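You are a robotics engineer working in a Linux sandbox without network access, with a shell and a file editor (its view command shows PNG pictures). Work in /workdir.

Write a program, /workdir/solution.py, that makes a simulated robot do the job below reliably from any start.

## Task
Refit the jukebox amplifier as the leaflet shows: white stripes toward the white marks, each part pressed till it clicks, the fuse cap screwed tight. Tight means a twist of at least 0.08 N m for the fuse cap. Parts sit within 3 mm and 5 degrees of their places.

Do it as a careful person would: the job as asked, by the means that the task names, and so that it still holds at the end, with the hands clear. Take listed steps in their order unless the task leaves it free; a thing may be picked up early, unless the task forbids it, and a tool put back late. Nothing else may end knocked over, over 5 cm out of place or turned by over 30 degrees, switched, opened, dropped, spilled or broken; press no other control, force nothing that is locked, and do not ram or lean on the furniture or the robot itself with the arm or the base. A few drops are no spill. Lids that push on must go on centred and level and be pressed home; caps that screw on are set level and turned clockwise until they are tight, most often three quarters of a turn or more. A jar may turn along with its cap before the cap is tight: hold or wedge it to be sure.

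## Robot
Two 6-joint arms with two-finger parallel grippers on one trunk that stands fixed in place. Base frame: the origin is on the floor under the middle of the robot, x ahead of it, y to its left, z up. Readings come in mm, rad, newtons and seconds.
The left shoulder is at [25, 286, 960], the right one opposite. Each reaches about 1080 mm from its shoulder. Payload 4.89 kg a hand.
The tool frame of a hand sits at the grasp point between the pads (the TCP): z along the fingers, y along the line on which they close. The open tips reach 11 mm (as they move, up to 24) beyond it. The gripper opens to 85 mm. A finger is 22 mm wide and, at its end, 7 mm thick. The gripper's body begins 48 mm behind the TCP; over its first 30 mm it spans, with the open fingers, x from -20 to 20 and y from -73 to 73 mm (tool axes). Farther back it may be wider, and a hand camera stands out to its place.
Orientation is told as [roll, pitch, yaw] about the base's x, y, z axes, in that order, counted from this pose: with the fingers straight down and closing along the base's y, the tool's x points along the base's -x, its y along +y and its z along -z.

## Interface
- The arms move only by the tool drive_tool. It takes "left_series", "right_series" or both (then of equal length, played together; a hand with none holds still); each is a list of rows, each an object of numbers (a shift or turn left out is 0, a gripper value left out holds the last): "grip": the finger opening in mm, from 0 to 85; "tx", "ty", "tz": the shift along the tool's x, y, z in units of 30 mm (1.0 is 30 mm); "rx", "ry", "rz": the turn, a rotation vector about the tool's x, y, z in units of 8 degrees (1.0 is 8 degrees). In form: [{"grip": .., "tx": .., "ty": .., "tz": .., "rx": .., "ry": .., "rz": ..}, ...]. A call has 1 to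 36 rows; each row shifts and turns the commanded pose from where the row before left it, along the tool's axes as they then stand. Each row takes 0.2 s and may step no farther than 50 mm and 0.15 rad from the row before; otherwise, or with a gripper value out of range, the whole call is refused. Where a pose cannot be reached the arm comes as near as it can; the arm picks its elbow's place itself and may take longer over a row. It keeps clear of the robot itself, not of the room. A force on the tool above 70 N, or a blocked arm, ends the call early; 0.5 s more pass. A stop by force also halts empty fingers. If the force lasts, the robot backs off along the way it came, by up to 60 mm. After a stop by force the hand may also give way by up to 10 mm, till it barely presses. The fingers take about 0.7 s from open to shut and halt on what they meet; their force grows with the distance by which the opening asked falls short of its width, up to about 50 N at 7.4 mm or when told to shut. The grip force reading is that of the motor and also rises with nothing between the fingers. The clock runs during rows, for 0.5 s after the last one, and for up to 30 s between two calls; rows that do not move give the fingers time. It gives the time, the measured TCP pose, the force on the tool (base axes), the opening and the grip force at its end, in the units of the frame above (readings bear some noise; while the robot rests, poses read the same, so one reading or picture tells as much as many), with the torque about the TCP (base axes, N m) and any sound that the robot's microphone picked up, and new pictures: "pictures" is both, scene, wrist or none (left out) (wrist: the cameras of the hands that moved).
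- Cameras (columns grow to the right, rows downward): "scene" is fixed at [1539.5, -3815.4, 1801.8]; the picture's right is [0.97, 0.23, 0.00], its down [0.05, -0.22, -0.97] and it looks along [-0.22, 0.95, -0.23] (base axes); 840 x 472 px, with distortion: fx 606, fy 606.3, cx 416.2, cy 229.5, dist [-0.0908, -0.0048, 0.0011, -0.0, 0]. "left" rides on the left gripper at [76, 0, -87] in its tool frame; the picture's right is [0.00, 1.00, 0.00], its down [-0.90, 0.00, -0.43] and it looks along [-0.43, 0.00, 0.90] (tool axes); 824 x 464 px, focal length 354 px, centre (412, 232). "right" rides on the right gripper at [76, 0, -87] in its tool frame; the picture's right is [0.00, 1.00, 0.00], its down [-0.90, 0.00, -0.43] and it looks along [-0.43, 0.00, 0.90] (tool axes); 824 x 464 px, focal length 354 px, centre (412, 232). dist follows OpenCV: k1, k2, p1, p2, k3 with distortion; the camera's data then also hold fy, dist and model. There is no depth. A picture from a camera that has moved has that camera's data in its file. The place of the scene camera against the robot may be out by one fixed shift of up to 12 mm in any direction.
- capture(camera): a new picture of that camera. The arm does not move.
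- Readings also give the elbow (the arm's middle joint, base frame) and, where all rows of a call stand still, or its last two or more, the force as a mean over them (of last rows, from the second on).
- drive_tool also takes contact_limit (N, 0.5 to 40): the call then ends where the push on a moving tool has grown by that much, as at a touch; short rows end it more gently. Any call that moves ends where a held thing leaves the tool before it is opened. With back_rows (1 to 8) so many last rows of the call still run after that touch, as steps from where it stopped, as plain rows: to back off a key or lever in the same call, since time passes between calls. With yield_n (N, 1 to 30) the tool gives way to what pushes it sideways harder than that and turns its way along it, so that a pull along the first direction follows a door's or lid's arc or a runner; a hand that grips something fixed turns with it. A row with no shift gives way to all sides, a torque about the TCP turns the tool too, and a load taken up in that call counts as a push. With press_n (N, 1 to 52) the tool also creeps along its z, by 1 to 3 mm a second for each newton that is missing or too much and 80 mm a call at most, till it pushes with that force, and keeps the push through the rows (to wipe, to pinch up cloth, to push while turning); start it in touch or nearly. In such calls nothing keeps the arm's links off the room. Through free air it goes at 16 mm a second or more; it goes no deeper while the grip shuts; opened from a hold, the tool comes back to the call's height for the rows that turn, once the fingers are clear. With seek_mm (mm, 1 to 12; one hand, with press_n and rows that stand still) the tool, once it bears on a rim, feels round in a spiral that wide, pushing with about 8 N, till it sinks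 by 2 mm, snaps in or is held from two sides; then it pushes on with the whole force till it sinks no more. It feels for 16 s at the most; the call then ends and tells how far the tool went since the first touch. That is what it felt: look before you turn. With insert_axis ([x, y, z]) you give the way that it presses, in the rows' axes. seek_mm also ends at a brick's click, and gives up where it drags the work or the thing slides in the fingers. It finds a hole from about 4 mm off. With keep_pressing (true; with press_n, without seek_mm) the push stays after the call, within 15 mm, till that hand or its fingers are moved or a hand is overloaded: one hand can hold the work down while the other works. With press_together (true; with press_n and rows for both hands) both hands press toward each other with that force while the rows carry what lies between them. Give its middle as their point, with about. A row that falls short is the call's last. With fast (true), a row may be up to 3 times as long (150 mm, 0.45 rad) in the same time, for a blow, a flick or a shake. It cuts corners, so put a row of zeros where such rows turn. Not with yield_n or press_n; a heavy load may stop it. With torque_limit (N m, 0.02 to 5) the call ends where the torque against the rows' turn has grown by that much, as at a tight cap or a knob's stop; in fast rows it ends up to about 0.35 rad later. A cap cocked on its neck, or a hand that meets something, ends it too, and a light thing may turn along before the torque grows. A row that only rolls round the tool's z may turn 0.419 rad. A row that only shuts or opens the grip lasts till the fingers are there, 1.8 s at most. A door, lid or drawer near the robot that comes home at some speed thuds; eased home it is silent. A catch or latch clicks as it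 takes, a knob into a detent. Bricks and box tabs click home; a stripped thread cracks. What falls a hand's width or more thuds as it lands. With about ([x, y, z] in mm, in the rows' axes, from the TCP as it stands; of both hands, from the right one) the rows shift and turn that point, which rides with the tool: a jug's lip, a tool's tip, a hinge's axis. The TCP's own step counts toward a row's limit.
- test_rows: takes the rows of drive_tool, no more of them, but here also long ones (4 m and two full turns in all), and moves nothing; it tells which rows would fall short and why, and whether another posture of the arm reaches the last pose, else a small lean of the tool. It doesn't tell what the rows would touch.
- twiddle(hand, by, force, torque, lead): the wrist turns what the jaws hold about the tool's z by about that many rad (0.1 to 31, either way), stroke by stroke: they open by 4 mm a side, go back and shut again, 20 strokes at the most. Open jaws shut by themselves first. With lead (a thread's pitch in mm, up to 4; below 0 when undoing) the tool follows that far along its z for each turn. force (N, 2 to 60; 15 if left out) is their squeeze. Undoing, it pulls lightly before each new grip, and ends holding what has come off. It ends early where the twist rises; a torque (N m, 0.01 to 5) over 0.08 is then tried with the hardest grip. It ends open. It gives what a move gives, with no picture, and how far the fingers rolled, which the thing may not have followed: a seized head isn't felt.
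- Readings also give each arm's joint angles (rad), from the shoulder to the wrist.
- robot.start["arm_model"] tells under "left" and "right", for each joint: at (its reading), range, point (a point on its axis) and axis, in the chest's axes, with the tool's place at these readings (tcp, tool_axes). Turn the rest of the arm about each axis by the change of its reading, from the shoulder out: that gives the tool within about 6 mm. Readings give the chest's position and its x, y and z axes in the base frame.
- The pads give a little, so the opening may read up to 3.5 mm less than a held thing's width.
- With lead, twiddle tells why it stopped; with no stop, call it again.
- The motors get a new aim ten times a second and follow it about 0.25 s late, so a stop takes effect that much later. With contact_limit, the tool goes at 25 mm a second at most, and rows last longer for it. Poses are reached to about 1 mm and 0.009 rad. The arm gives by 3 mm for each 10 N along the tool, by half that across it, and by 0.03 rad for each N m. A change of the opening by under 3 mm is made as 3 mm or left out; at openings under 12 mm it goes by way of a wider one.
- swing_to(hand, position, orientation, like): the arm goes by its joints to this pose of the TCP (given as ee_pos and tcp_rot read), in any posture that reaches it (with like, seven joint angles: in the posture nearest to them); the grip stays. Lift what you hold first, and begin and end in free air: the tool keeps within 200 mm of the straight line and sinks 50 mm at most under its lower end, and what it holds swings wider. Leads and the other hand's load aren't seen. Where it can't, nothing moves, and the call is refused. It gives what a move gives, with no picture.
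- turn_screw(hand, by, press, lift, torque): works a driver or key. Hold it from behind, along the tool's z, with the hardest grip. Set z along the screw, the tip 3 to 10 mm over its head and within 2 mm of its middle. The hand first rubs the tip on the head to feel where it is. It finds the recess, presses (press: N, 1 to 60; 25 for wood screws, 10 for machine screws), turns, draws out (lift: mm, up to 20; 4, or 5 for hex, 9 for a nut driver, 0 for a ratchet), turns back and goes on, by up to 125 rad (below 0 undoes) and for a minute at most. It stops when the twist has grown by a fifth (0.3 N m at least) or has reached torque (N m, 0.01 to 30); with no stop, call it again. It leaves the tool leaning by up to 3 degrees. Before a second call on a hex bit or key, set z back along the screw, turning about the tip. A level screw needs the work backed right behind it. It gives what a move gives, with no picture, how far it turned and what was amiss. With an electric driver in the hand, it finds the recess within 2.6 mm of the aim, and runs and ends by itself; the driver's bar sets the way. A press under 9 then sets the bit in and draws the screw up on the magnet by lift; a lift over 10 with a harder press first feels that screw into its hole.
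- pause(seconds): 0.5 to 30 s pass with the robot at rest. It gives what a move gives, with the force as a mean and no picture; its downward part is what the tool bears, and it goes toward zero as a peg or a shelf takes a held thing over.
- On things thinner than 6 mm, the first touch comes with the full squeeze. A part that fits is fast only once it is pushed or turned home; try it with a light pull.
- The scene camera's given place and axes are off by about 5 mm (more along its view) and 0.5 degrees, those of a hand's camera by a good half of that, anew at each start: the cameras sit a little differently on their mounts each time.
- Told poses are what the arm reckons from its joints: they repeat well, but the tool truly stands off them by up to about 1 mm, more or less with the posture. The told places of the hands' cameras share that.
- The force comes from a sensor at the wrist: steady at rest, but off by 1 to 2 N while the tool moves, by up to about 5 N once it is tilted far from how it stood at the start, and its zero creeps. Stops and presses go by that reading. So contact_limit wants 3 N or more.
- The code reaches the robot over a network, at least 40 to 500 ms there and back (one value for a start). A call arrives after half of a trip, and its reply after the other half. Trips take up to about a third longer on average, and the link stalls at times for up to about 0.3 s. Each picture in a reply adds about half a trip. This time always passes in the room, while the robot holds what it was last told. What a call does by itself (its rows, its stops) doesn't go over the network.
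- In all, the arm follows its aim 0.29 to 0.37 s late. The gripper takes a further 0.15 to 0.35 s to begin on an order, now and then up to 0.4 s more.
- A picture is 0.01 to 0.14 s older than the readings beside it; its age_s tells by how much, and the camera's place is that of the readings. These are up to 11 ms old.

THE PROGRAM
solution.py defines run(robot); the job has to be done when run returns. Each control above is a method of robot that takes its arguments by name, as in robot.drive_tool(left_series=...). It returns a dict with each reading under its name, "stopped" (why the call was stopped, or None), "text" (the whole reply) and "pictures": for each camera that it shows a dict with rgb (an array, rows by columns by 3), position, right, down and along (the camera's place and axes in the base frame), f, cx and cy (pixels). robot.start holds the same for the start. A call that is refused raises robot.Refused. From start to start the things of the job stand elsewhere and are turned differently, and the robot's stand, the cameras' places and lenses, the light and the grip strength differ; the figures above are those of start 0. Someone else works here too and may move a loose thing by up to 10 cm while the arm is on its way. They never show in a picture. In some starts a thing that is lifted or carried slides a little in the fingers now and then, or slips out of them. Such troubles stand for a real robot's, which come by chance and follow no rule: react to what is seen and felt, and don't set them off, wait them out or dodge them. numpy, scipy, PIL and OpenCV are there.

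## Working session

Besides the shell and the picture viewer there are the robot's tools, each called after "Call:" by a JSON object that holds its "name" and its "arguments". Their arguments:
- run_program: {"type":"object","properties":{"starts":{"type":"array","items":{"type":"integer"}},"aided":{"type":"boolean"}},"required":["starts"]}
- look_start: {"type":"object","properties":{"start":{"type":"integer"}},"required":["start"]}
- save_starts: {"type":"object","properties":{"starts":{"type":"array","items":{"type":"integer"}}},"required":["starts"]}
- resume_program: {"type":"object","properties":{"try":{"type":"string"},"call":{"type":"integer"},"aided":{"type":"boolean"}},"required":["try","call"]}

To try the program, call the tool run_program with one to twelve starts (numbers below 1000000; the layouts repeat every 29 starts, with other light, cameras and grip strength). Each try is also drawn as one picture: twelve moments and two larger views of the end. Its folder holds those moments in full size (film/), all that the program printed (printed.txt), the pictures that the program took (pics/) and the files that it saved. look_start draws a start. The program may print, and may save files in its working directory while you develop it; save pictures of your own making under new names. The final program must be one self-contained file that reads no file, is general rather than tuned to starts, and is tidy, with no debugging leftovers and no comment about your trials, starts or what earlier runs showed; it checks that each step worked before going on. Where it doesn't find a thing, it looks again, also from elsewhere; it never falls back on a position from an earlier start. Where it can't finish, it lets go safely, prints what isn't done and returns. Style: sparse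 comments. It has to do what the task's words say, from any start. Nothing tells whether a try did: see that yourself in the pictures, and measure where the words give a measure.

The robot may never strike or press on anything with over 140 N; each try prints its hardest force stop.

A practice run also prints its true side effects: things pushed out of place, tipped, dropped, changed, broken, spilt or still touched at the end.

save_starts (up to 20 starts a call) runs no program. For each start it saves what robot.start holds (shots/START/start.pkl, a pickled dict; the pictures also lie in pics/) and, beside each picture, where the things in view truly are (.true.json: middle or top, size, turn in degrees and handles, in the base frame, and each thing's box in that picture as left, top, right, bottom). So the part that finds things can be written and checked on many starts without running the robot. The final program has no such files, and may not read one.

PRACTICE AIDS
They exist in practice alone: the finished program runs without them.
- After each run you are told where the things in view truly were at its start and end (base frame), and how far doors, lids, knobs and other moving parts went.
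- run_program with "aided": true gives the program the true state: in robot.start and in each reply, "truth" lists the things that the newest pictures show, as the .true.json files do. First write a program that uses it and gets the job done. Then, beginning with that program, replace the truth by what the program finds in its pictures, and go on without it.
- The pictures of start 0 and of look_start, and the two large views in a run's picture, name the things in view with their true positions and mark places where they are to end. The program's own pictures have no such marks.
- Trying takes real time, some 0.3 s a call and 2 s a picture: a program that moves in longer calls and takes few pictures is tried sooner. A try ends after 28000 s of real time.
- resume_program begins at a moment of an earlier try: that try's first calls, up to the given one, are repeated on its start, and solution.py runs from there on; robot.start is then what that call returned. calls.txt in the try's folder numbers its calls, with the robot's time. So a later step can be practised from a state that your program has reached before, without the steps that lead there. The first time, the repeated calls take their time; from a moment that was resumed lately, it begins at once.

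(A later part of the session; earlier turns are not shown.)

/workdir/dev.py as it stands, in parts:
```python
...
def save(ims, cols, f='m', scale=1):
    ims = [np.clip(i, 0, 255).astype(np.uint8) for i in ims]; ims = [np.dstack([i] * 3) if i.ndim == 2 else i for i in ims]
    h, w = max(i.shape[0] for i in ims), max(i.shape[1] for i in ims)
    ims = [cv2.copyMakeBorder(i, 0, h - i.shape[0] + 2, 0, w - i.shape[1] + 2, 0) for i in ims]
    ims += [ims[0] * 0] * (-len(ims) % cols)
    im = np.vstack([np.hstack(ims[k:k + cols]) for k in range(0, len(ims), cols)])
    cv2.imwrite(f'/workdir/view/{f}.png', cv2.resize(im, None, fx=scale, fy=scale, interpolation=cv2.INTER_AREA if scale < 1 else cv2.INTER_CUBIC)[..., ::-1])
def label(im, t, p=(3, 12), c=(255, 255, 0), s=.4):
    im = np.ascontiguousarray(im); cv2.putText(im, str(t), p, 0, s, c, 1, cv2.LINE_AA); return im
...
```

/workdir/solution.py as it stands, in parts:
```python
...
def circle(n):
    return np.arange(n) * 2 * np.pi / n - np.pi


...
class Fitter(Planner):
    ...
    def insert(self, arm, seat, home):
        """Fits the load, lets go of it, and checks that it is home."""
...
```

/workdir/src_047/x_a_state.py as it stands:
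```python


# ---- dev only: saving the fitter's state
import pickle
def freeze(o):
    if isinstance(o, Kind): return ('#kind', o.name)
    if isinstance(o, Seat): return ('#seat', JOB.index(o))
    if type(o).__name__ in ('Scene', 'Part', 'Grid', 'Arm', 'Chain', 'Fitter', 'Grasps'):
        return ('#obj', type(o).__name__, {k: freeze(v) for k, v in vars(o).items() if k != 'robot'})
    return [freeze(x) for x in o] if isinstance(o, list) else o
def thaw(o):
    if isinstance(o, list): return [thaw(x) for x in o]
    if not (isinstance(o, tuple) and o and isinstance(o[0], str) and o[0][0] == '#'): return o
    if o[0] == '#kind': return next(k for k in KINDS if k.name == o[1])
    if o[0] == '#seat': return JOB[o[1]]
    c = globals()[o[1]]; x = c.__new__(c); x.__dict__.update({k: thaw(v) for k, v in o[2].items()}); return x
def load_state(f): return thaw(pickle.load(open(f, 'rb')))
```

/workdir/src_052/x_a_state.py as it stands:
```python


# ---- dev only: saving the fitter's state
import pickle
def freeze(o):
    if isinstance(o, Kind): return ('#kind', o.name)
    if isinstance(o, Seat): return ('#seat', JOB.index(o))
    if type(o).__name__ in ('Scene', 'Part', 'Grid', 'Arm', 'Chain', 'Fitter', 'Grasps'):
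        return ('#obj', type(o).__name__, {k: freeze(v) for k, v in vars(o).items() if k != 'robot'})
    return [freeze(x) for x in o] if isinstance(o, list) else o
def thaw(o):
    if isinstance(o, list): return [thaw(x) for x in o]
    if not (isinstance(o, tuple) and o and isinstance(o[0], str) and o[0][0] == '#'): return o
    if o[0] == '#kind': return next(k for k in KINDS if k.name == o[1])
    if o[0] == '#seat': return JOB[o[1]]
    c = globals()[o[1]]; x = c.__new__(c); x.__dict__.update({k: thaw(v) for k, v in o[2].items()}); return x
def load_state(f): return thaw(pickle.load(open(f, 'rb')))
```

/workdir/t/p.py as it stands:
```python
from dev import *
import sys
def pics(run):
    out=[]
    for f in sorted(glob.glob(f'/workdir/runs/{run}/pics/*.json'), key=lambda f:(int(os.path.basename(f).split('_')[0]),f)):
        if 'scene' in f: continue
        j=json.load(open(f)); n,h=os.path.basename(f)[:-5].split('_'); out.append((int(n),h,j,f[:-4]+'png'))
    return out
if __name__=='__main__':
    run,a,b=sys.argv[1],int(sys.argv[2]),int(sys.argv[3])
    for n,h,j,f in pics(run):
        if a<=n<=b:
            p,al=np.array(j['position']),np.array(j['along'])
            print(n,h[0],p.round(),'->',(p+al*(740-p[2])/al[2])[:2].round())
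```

Call:
{"name": "run_program", "arguments": {"starts": [417,411,419,420,422,423,424,425,427,428]}}

```text
start 417: the program ran to its end; ended at 2455 s after 941 calls; force stops 0; side effects: none; picture: runs/055_start417/film.png
truly, at the start (base frame, mm): amplifier chassis middle [647.0, -441.0, 787.0], turned -92.0 degrees; cartridge fuse middle [473.0, -648.0, 750.0], turned -90.0 degrees; small valve middle [422.0, -630.0, 740.0], turned 90.0 degrees; valve shield middle [407.0, -210.0, 744.0], turned 27.0 degrees; small valve middle [507.0, -427.0, 740.0], turned -45.0 degrees; valve shield middle [583.0, -163.0, 744.0], turned -59.0 degrees; small valve middle [408.0, -707.0, 740.0], turned -142.0 degrees; valve shield middle [492.0, -305.0, 744.0], turned 126.0 degrees; capacitor middle [446.0, -861.0, 749.0], turned -126.0 degrees; tall valve middle [761.0, -779.0, 750.0], turned 129.0 degrees; output valve middle [465.0, -510.0, 746.0], turned 67.0 degrees; output valve middle [714.0, -664.0, 746.0], turned 173.0 degrees; fuse cap middle [412.0, -329.0, 742.0], turned 88.0 degrees; pilot bulb middle [468.0, -573.0, 735.0], turned -67.0 degrees; lamp cover middle [493.0, -229.0, 741.0], turned -22.0 degrees; volume knob middle [484.0, -134.0, 740.0], turned 171.0 degrees
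truly, at the end (base frame, mm): amplifier chassis middle [647.0, -441.0, 787.0], turned -92.0 degrees; small valve middle [585.0, -374.0, 811.0], turned 24.0 degrees; valve shield middle [585.0, -374.0, 815.0], turned 104.0 degrees; small valve middle [586.0, -319.0, 811.0], turned 132.0 degrees; valve shield middle [583.0, -429.0, 815.0], turned 73.0 degrees; valve shield middle [586.0, -319.0, 815.0], turned 120.0 degrees; capacitor middle [715.0, -443.0, 825.0], turned -92.0 degrees; tall valve middle [650.0, -336.0, 839.0], turned -92.0 degrees; output valve middle [646.0, -476.0, 830.0], turned -91.0 degrees; output valve middle [648.0, -406.0, 830.0], turned -91.0 degrees; fuse cap middle [638.0, -553.0, 809.0], turned -68.0 degrees; lamp cover middle [579.0, -491.0, 804.0], turned -88.0 degrees; volume knob middle [580.0, -554.0, 798.0], turned -19.0 degrees; valve block middle [535.0, -703.0, 739.0], turned -90.0 degrees
fuse: none is in sight
volume knob: none is in sight
output valve: no place to look the part over
output valve: no place to look the part over
All parts are fitted.

start 411: the program ran to its end; ended at 2454 s after 948 calls; force stops 0; side effects: none; picture: runs/055_start411/film.png
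truly, at the start (base frame, mm): amplifier chassis middle [789.0, 77.0, 787.0], turned 140.0 degrees; cartridge fuse middle [832.0, -226.0, 750.0], turned -42.0 degrees; small valve middle [781.0, -195.0, 740.0], turned 16.0 degrees; valve shield middle [653.0, -166.0, 744.0], turned 27.0 degrees; small valve middle [1085.0, -180.0, 740.0], turned 87.0 degrees; valve shield middle [519.0, 178.0, 744.0], turned -153.0 degrees; small valve middle [1049.0, -150.0, 740.0], turned -113.0 degrees; valve shield middle [401.0, 142.0, 744.0], turned -132.0 degrees; capacitor middle [974.0, -385.0, 747.0], turned -19.0 degrees; tall valve middle [828.0, -319.0, 750.0], turned 44.0 degrees; output valve middle [697.0, -47.0, 746.0], turned -174.0 degrees; output valve middle [586.0, -112.0, 746.0], turned 105.0 degrees; fuse cap middle [583.0, 81.0, 742.0], turned 171.0 degrees; pilot bulb middle [524.0, 2.0, 735.0], turned -31.0 degrees; lamp cover middle [596.0, -13.0, 741.0], turned -64.0 degrees; volume knob middle [664.0, 289.0, 740.0], turned 91.0 degrees
truly, at the end (base frame, mm): amplifier chassis middle [789.0, 77.0, 787.0], turned 140.0 degrees; small valve middle [838.0, 120.0, 811.0], turned -159.0 degrees; valve shield middle [880.0, 84.0, 815.0], turned -30.0 degrees; small valve middle [880.0, 84.0, 811.0], turned -60.0 degrees; valve shield middle [922.0, 49.0, 815.0], turned 134.0 degrees; small valve middle [922.0, 49.0, 811.0], turned -135.0 degrees; valve shield middle [838.0, 120.0, 815.0], turned -120.0 degrees; capacitor middle [745.0, 25.0, 825.0], turned 140.0 degrees; tall valve middle [870.0, 10.0, 839.0], turned 141.0 degrees; output valve middle [762.0, 100.0, 830.0], turned 141.0 degrees; output valve middle [816.0, 55.0, 830.0], turned 141.0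 degrees; fuse cap middle [707.0, 154.0, 809.0], turned -179.0 degrees; lamp cover middle [792.0, 161.0, 804.0], turned -84.0 degrees; volume knob middle [742.0, 200.0, 798.0], turned 171.0 degrees
lamp cover: the fingers missed it
valve shield: it is not where it was seen
All parts are fitted.

start 419: the program ran to its end; ended at 2212 s after 808 calls; force stops 0; side effects: none; picture: runs/055_start419/film.png
truly, at the start (base frame, mm): amplifier chassis middle [722.0, 200.0, 787.0], turned -47.0 degrees; cartridge fuse middle [793.0, -124.0, 750.0], turned -45.0 degrees; small valve middle [659.0, 38.0, 740.0], turned 8.0 degrees; valve shield middle [616.0, 63.0, 744.0], turned 175.0 degrees; small valve middle [883.0, -315.0, 740.0], turned 174.0 degrees; valve shield middle [486.0, 298.0, 744.0], turned -16.0 degrees; small valve middle [929.0, 44.0, 740.0], turned 115.0 degrees; capacitor middle [806.0, 1.0, 747.0], turned 139.0 degrees; tall valve middle [651.0, -77.0, 750.0], turned -169.0 degrees; output valve middle [924.0, -267.0, 746.0], turned 88.0 degrees; output valve middle [1016.0, -61.0, 746.0], turned 43.0 degrees; fuse cap middle [537.0, 186.0, 742.0], turned 16.0 degrees; pilot bulb middle [864.0, -285.0, 735.0], turned 162.0 degrees; lamp cover middle [526.0, 106.0, 741.0], turned 26.0 degrees; volume knob middle [470.0, 188.0, 740.0], turned -130.0 degrees; amplifier leaflet middle [933.0, 310.0, 863.0], turned -45.0 degrees
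truly, at the end (base frame, mm): amplifier chassis middle [722.0, 200.0, 787.0], turned -47.0 degrees; small valve middle [668.0, 165.0, 811.0], turned 27.0 degrees; valve shield middle [631.0, 205.0, 815.0], turned -82.0 degrees; small valve middle [631.0, 205.0, 811.0], turned 164.0 degrees; valve shield middle [668.0, 165.0, 815.0], turned -104.0 degrees; small valve middle [594.0, 245.0, 811.0], turned -12.0 degrees; valve shield middle [594.0, 245.0, 815.0], turned 163.0 degrees; capacitor middle [772.0, 246.0, 825.0], turned -48.0 degrees; tall valve middle [651.0, 278.0, 839.0], turned -47.0 degrees; output valve middle [746.0, 175.0, 830.0], turned -48.0 degrees; output valve middle [698.0, 226.0, 830.0], turned -47.0 degrees; fuse cap middle [793.0, 114.0, 809.0], turned 172.0 degrees; volume knob middle [753.0, 73.0, 798.0], turned -26.0 degrees
All parts are fitted.

start 420: the program ran to its end; ended at 2348 s after 914 calls; force stops 0; side effects: none; picture: runs/055_start420/film.png
truly, at the start (base frame, mm): amplifier chassis middle [741.0, 76.0, 787.0], turned -45.0 degrees; cartridge fuse middle [793.0, -194.0, 750.0], turned -45.0 degrees; small valve middle [1033.0, -170.0, 740.0], turned -10.0 degrees; valve shield middle [621.0, -123.0, 744.0], turned -112.0 degrees; small valve middle [964.0, -110.0, 740.0], turned -33.0 degrees; valve shield middle [613.0, 323.0, 744.0], turned 153.0 degrees; small valve middle [943.0, -324.0, 740.0], turned 71.0 degrees; valve shield middle [529.0, 36.0, 744.0], turned 36.0 degrees; capacitor middle [786.0, -312.0, 747.0], turned -130.0 degrees; tall valve middle [918.0, -147.0, 791.0], turned -75.0 degrees; output valve middle [672.0, -214.0, 746.0], turned -176.0 degrees; output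 valve middle [930.0, -23.0, 746.0], turned -80.0 degrees; fuse cap middle [593.0, -17.0, 742.0], turned 124.0 degrees; pilot bulb middle [770.0, -228.0, 735.0], turned 140.0 degrees; amplifier leaflet middle [939.0, 215.0, 863.0], turned -45.0 degrees; valve block middle [875.0, -190.0, 739.0], turned -45.0 degrees
truly, at the end (base frame, mm): amplifier chassis middle [741.0, 76.0, 787.0], turned -45.0 degrees; small valve middle [611.0, 115.0, 811.0], turned -60.0 degrees; valve shield middle [689.0, 38.0, 815.0], turned -30.0 degrees; small valve middle [650.0, 76.0, 811.0], turned -30.0 degrees; valve shield middle [650.0, 76.0, 815.0], turned 105.0 degrees; valve shield middle [611.0, 115.0, 815.0], turned -110.0 degrees; capacitor middle [789.0, 125.0, 825.0], turned -44.0 degrees; tall valve middle [667.0, 150.0, 839.0], turned -44.0 degrees; output valve middle [766.0, 52.0, 830.0], turned -45.0 degrees; output valve middle [716.0, 101.0, 830.0], turned -45.0 degrees; fuse cap middle [817.0, -7.0, 809.0], turned -4.0 degrees; lamp cover middle [732.0, -7.0, 804.0], turned 15.0 degrees; volume knob middle [778.0, -50.0, 798.0], turned 43.0 degrees
small valve: no clear way for the left arm
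tall valve: no place to look the part over
tall valve: it has slid in the fingers
All parts are fitted.

start 422: the program ran to its end; ended at 1980 s after 841 calls; force stops 0; side effects: none; picture: runs/055_start422/film.png
truly, at the start (base frame, mm): amplifier chassis middle [743.0, 103.0, 787.0], turned -41.0 degrees; cartridge fuse middle [793.0, -194.0, 750.0], turned -45.0 degrees; small valve middle [1032.0, -162.0, 740.0], turned 39.0 degrees; valve shield middle [674.0, -29.0, 744.0], turned 152.0 degrees; small valve middle [740.0, -173.0, 740.0], turned -142.0 degrees; valve shield middle [584.0, -14.0, 744.0], turned 141.0 degrees; small valve middle [809.0, -325.0, 740.0], turned -57.0 degrees; valve shield middle [471.0, 215.0, 744.0], turned -83.0 degrees; capacitor middle [667.0, -210.0, 747.0], turned -96.0 degrees; tall valve middle [952.0, -53.0, 750.0], turned 161.0 degrees; output valve middle [893.0, -373.0, 746.0], turned -78.0 degrees; output valve middle [638.0, -95.0, 746.0], turned -144.0 degrees; fuse cap middle [571.0, 299.0, 742.0], turned 80.0 degrees; pilot bulb middle [704.0, -94.0, 735.0], turned 147.0 degrees; lamp cover middle [530.0, -83.0, 741.0], turned 61.0 degrees; volume knob middle [572.0, 54.0, 740.0], turned 54.0 degrees
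truly, at the end (base frame, mm): amplifier chassis middle [743.0, 103.0, 787.0], turned -41.0 degrees; small valve middle [610.0, 134.0, 811.0], turned -115.0 degrees; valve shield middle [652.0, 98.0, 815.0], turned -151.0 degrees; valve shield middle [693.0, 62.0, 815.0], turned -172.0 degrees; small valve middle [652.0, 98.0, 811.0], turned -89.0 degrees; valve shield middle [610.0, 134.0, 815.0], turned -111.0 degrees; capacitor middle [787.0, 154.0, 825.0], turned -41.0 degrees; tall valve middle [664.0, 172.0, 839.0], turned -42.0 degrees; output valve middle [769.0, 80.0, 830.0], turned -40.0 degrees; output valve middle [716.0, 126.0, 830.0], turned -42.0 degrees; fuse cap middle [823.0, 25.0, 809.0], turned -169.0 degrees; lamp cover middle [738.0, 19.0, 804.0], turned -121.0 degrees; volume knob middle [787.0, -21.0, 798.0], turned 29.0 degrees
All parts are fitted.

start 423: the program ran to its end; ended at 2036 s after 834 calls; force stops 0; side effects: none; picture: runs/055_start423/film.png
truly, at the start (base frame, mm): amplifier chassis middle [759.0, 104.0, 787.0], turned -47.0 degrees; cartridge fuse middle [793.0, -194.0, 750.0], turned -45.0 degrees; small valve middle [833.0, -347.0, 740.0], turned 129.0 degrees; valve shield middle [644.0, 339.0, 744.0], turned 32.0 degrees; small valve middle [641.0, -203.0, 740.0], turned 148.0 degrees; valve shield middle [505.0, 176.0, 744.0], turned 36.0 degrees; small valve middle [738.0, -87.0, 740.0], turned 44.0 degrees; valve shield middle [488.0, 76.0, 744.0], turned -38.0 degrees; capacitor middle [948.0, -45.0, 747.0], turned 151.0 degrees; tall valve middle [916.0, -360.0, 751.0], turned 125.0 degrees; output valve middle [659.0, -27.0, 746.0], turned 89.0 degrees; output valve middle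 [639.0, -140.0, 746.0], turned -150.0 degrees; fuse cap middle [507.0, 8.0, 742.0], turned 82.0 degrees; pilot bulb middle [735.0, -158.0, 735.0], turned -82.0 degrees; volume knob middle [581.0, 215.0, 740.0], turned 70.0 degrees; valve block middle [875.0, -190.0, 739.0], turned -45.0 degrees
truly, at the end (base frame, mm): amplifier chassis middle [759.0, 104.0, 787.0], turned -47.0 degrees; small valve middle [705.0, 67.0, 811.0], turned -52.0 degrees; valve shield middle [705.0, 67.0, 815.0], turned 68.0 degrees; small valve middle [667.0, 107.0, 811.0], turned 138.0 degrees; valve shield middle [667.0, 107.0, 815.0], turned 50.0 degrees; small valve middle [630.0, 147.0, 811.0], turned -40.0 degrees; valve shield middle [630.0, 147.0, 815.0], turned -68.0 degrees; capacitor middle [808.0, 151.0, 825.0], turned -46.0 degrees; tall valve middle [686.0, 180.0, 839.0], turned -47.0 degrees; output valve middle [735.0, 129.0, 830.0], turned -47.0 degrees; output valve middle [783.0, 78.0, 830.0], turned -47.0 degrees; fuse cap middle [831.0, 18.0, 809.0], turned 172.0 degrees; lamp cover middle [746.0, 21.0, 804.0], turned 159.0 degrees; volume knob middle [791.0, -24.0, 798.0], turned 5.0 degrees
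valve shield: it is not where it was seen
All parts are fitted.

start 424: the program ran to its end; ended at 1976 s after 855 calls; force stops 1, the hardest at 70 N; side effects: none; picture: runs/055_start424/film.png
truly, at the start (base frame, mm): amplifier chassis middle [767.0, 149.0, 787.0], turned -44.0 degrees; cartridge fuse middle [793.0, -124.0, 750.0], turned -45.0 degrees; small valve middle [711.0, -7.0, 740.0], turned 111.0 degrees; valve shield middle [566.0, 118.0, 744.0], turned -77.0 degrees; small valve middle [979.0, -57.0, 740.0], turned -165.0 degrees; valve shield middle [473.0, 328.0, 744.0], turned 162.0 degrees; small valve middle [1037.0, -78.0, 740.0], turned -151.0 degrees; valve shield middle [443.0, 102.0, 744.0], turned -56.0 degrees; capacitor middle [643.0, -51.0, 747.0], turned -152.0 degrees; tall valve middle [811.0, -267.0, 750.0], turned 98.0 degrees; output valve middle [678.0, -126.0, 746.0], turned -48.0 degrees; output valve middle [522.0, 51.0, 746.0], turned 172.0 degrees; fuse cap middle [588.0, 310.0, 742.0], turned -11.0 degrees; pilot bulb middle [642.0, 25.0, 735.0], turned 125.0 degrees; lamp cover middle [573.0, 238.0, 741.0], turned -48.0 degrees; volume knob middle [559.0, -23.0, 740.0], turned -7.0 degrees
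truly, at the end (base frame, mm): amplifier chassis middle [767.0, 149.0, 787.0], turned -44.0 degrees; small valve middle [675.0, 148.0, 811.0], turned 161.0 degrees; valve shield middle [715.0, 110.0, 815.0], turned 126.0 degrees; valve shield middle [636.0, 187.0, 815.0], turned 105.0 degrees; small valve middle [636.0, 187.0, 811.0], turned -165.0 degrees; valve shield middle [675.0, 148.0, 815.0], turned 52.0 degrees; capacitor middle [814.0, 197.0, 825.0], turned -45.0 degrees; tall valve middle [692.0, 222.0, 839.0], turned -44.0 degrees; output valve middle [792.0, 124.0, 830.0], turned -45.0 degrees; output valve middle [742.0, 173.0, 830.0], turned -44.0 degrees; fuse cap middle [843.0, 66.0, 809.0], turned 75.0 degrees; lamp cover middle [758.0, 65.0, 804.0], turned 80.0 degrees; volume knob middle [804.0, 22.0, 798.0], turned -140.0 degrees
All parts are fitted.

start 425: the program ran to its end; ended at 2108 s after 919 calls; force stops 0; side effects: none; picture: runs/055_start425/film.png
truly, at the start (base frame, mm): amplifier chassis middle [808.0, -23.0, 787.0], turned -48.0 degrees; cartridge fuse middle [828.0, -301.0, 750.0], turned -45.0 degrees; small valve middle [812.0, -336.0, 740.0], turned -146.0 degrees; valve shield middle [705.0, 170.0, 744.0], turned 14.0 degrees; small valve middle [705.0, -146.0, 740.0], turned -76.0 degrees; valve shield middle [564.0, -64.0, 744.0], turned 56.0 degrees; small valve middle [910.0, -465.0, 740.0], turned 116.0 degrees; valve shield middle [555.0, 26.0, 744.0], turned -129.0 degrees; capacitor middle [1045.0, -148.0, 747.0], turned 132.0 degrees; tall valve middle [1016.0, -200.0, 750.0], turned 80.0 degrees; output valve middle [737.0, -306.0, 746.0], turned 56.0 degrees; output valve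 middle [624.0, -221.0, 746.0], turned 80.0 degrees; fuse cap middle [656.0, -101.0, 742.0], turned 24.0 degrees; lamp cover middle [462.0, -52.0, 741.0], turned 128.0 degrees; volume knob middle [549.0, 129.0, 740.0], turned -98.0 degrees; valve block middle [911.0, -296.0, 739.0], turned -45.0 degrees
truly, at the end (base frame, mm): amplifier chassis middle [808.0, -23.0, 787.0], turned -48.0 degrees; valve shield middle [717.0, -18.0, 815.0], turned -122.0 degrees; small valve middle [680.0, 23.0, 811.0], turned -48.0 degrees; valve shield middle [754.0, -59.0, 815.0], turned 73.0 degrees; small valve middle [717.0, -18.0, 811.0], turned -7.0 degrees; valve shield middle [680.0, 23.0, 815.0], turned -48.0 degrees; capacitor middle [859.0, 22.0, 825.0], turned -49.0 degrees; tall valve middle [738.0, 55.0, 839.0], turned -49.0 degrees; output valve middle [785.0, 3.0, 830.0], turned -48.0 degrees; output valve middle [831.0, -50.0, 830.0], turned -49.0 degrees; lamp cover middle [793.0, -106.0, 804.0], turned 176.0 degrees; volume knob middle [837.0, -152.0, 798.0], turned -34.0 degrees
All parts are fitted.

start 427: the program ran to its end; ended at 1991 s after 867 calls; force stops 0; side effects: none; picture: runs/055_start427/film.png
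truly, at the start (base frame, mm): amplifier chassis middle [766.0, 104.0, 787.0], turned -48.0 degrees; cartridge fuse middle [793.0, -194.0, 750.0], turned -45.0 degrees; small valve middle [808.0, -361.0, 740.0], turned -115.0 degrees; valve shield middle [644.0, 349.0, 744.0], turned 36.0 degrees; small valve middle [791.0, -262.0, 740.0], turned -163.0 degrees; valve shield middle [543.0, 51.0, 744.0], turned -163.0 degrees; small valve middle [721.0, -191.0, 740.0], turned 114.0 degrees; valve shield middle [490.0, 271.0, 744.0], turned 74.0 degrees; capacitor middle [975.0, -76.0, 747.0], turned 73.0 degrees; tall valve middle [896.0, -354.0, 750.0], turned 106.0 degrees; output valve middle [745.0, -128.0, 746.0], turned -83.0 degrees; output valve middle [743.0, -274.0, 746.0], turned 149.0 degrees; fuse cap middle [558.0, 121.0, 742.0], turned 109.0 degrees; pilot bulb middle [648.0, -152.0, 735.0], turned -115.0 degrees; lamp cover middle [591.0, -16.0, 741.0], turned 59.0 degrees; volume knob middle [587.0, -95.0, 740.0], turned 89.0 degrees
truly, at the end (base frame, mm): amplifier chassis middle [766.0, 104.0, 787.0], turned -48.0 degrees; small valve middle [675.0, 109.0, 811.0], turned -14.0 degrees; valve shield middle [712.0, 68.0, 815.0], turned 171.0 degrees; small valve middle [712.0, 68.0, 811.0], turned 47.0 degrees; valve shield middle [675.0, 109.0, 815.0], turned -42.0 degrees; small valve middle [638.0, 149.0, 811.0], turned -13.0 degrees; valve shield middle [638.0, 149.0, 815.0], turned -46.0 degrees; capacitor middle [816.0, 149.0, 825.0], turned -48.0 degrees; tall valve middle [695.0, 181.0, 839.0], turned -48.0 degrees; output valve middle [790.0, 78.0, 830.0], turned -48.0 degrees; output valve middle [743.0, 130.0, 830.0], turned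 -48.0 degrees; fuse cap middle [837.0, 17.0, 809.0], turned -166.0 degrees; lamp cover middle [752.0, 21.0, 804.0], turned -38.0 degrees; volume knob middle [796.0, -24.0, 798.0], turned -54.0 degrees
lamp cover: it is not where it was seen
All parts are fitted.

start 428: the program ran to its end; ended at 2089 s after 866 calls; force stops 0; side effects: none; picture: runs/055_start428/film.png
truly, at the start (base frame, mm): amplifier chassis middle [750.0, 162.0, 787.0], turned -47.0 degrees; cartridge fuse middle [790.0, -118.0, 750.0], turned -44.0 degrees; small valve middle [674.0, -159.0, 740.0], turned 173.0 degrees; valve shield middle [685.0, -100.0, 744.0], turned -175.0 degrees; small valve middle [901.0, 41.0, 740.0], turned -46.0 degrees; valve shield middle [527.0, 68.0, 744.0], turned -98.0 degrees; small valve middle [718.0, -50.0, 740.0], turned -50.0 degrees; valve shield middle [668.0, 364.0, 744.0], turned 143.0 degrees; capacitor middle [1001.0, 1.0, 747.0], turned 153.0 degrees; tall valve middle [659.0, 0.0, 750.0], turned 63.0 degrees; output valve middle [939.0, -262.0, 746.0], turned 145.0 degrees; output valve middle [785.0, -231.0, 746.0], turned -154.0 degrees; fuse cap middle [540.0, 300.0, 742.0], turned 43.0 degrees; pilot bulb middle [846.0, -286.0, 735.0], turned 19.0 degrees; lamp cover middle [482.0, 170.0, 741.0], turned -32.0 degrees; valve block middle [873.0, -112.0, 739.0], turned -44.0 degrees
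truly, at the end (base frame, mm): amplifier chassis middle [750.0, 162.0, 787.0], turned -47.0 degrees; small valve middle [621.0, 205.0, 811.0], turned 2.0 degrees; valve shield middle [697.0, 125.0, 815.0], turned 30.0 degrees; small valve middle [659.0, 165.0, 811.0], turned -17.0 degrees; valve shield middle [659.0, 165.0, 815.0], turned -47.0 degrees; small valve middle [697.0, 125.0, 811.0], turned 97.0 degrees; valve shield middle [621.0, 205.0, 815.0], turned -28.0 degrees; capacitor middle [800.0, 208.0, 825.0], turned -47.0 degrees; tall valve middle [678.0, 238.0, 839.0], turned -45.0 degrees; output valve middle [774.0, 136.0, 830.0], turned -47.0 degrees; output valve middle [726.0, 187.0, 830.0], turned -47.0 degrees; fuse cap middle [823.0, 76.0, 809.0], turned 123.0 degrees; lamp cover middle [738.0, 79.0, 804.0], turned 33.0 degrees; volume knob middle [782.0, 34.0, 798.0], turned -78.0 degrees
All parts are fitted.
```

```bash
cd /workdir && cmp solution.py final_055.py && echo same; cat > t/at2.py <<'EOF'
from dev import *
sys.path.insert(0,'t')
from p import pics
def shots(run,p,k=2):
    out=[]
    for n,h,j,f in pics(run):
        d=np.array(p)-j['position']; z=d@j['along']
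        if z>60 and j['along'][2]<-.6:
            x,y=j['cx']+j['f']*(d@j['right'])/z, j['cy']+j['f']*(d@j['down'])/z
            if 90<x<734 and 60<y<270 and z<300: out.append((n,h,f,x,y))
    return out[-k:]
ims=[]
for run,p in (('055_start419',(709,117,804)),('055_start425',(878,-110,809))):
    for n,h,f,x,y in shots(run,p):
        im=label(cv2.imread(f)[...,::-1].copy(),f'{run[-3:]} {n}{h[0]}',(5,22),s=.8); cv2.circle(im,(int(x),int(y)),45,(255,0,255),1); ims.append(im)
save(ims,2,scale=.8)
EOF
./py t/at2.py; cat runs/055_start424/printed.txt; grep -v "drive_tool$\|capture$" runs/055_start424/calls.txt | head
```

```text
same
All parts are fitted.
276 665.0 s twiddle
277 691.3 s twiddle
```

View /workdir/view/m.png

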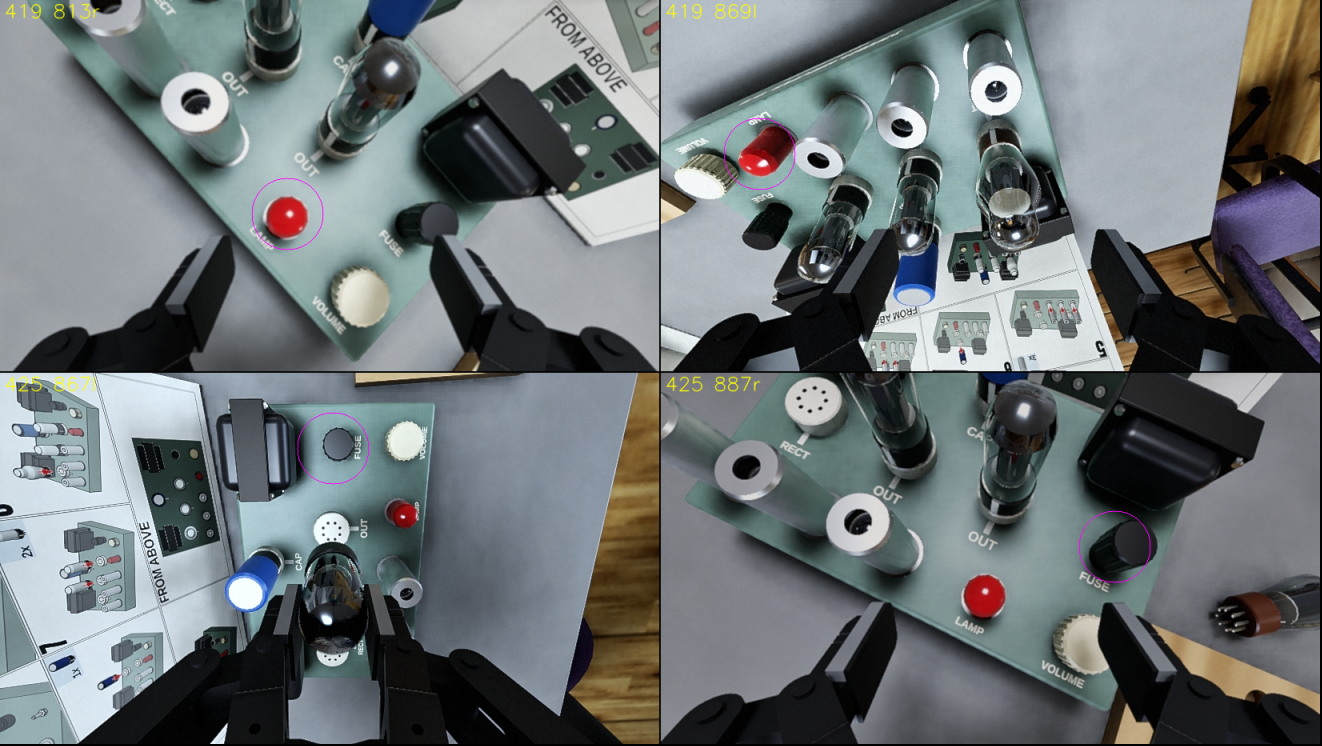

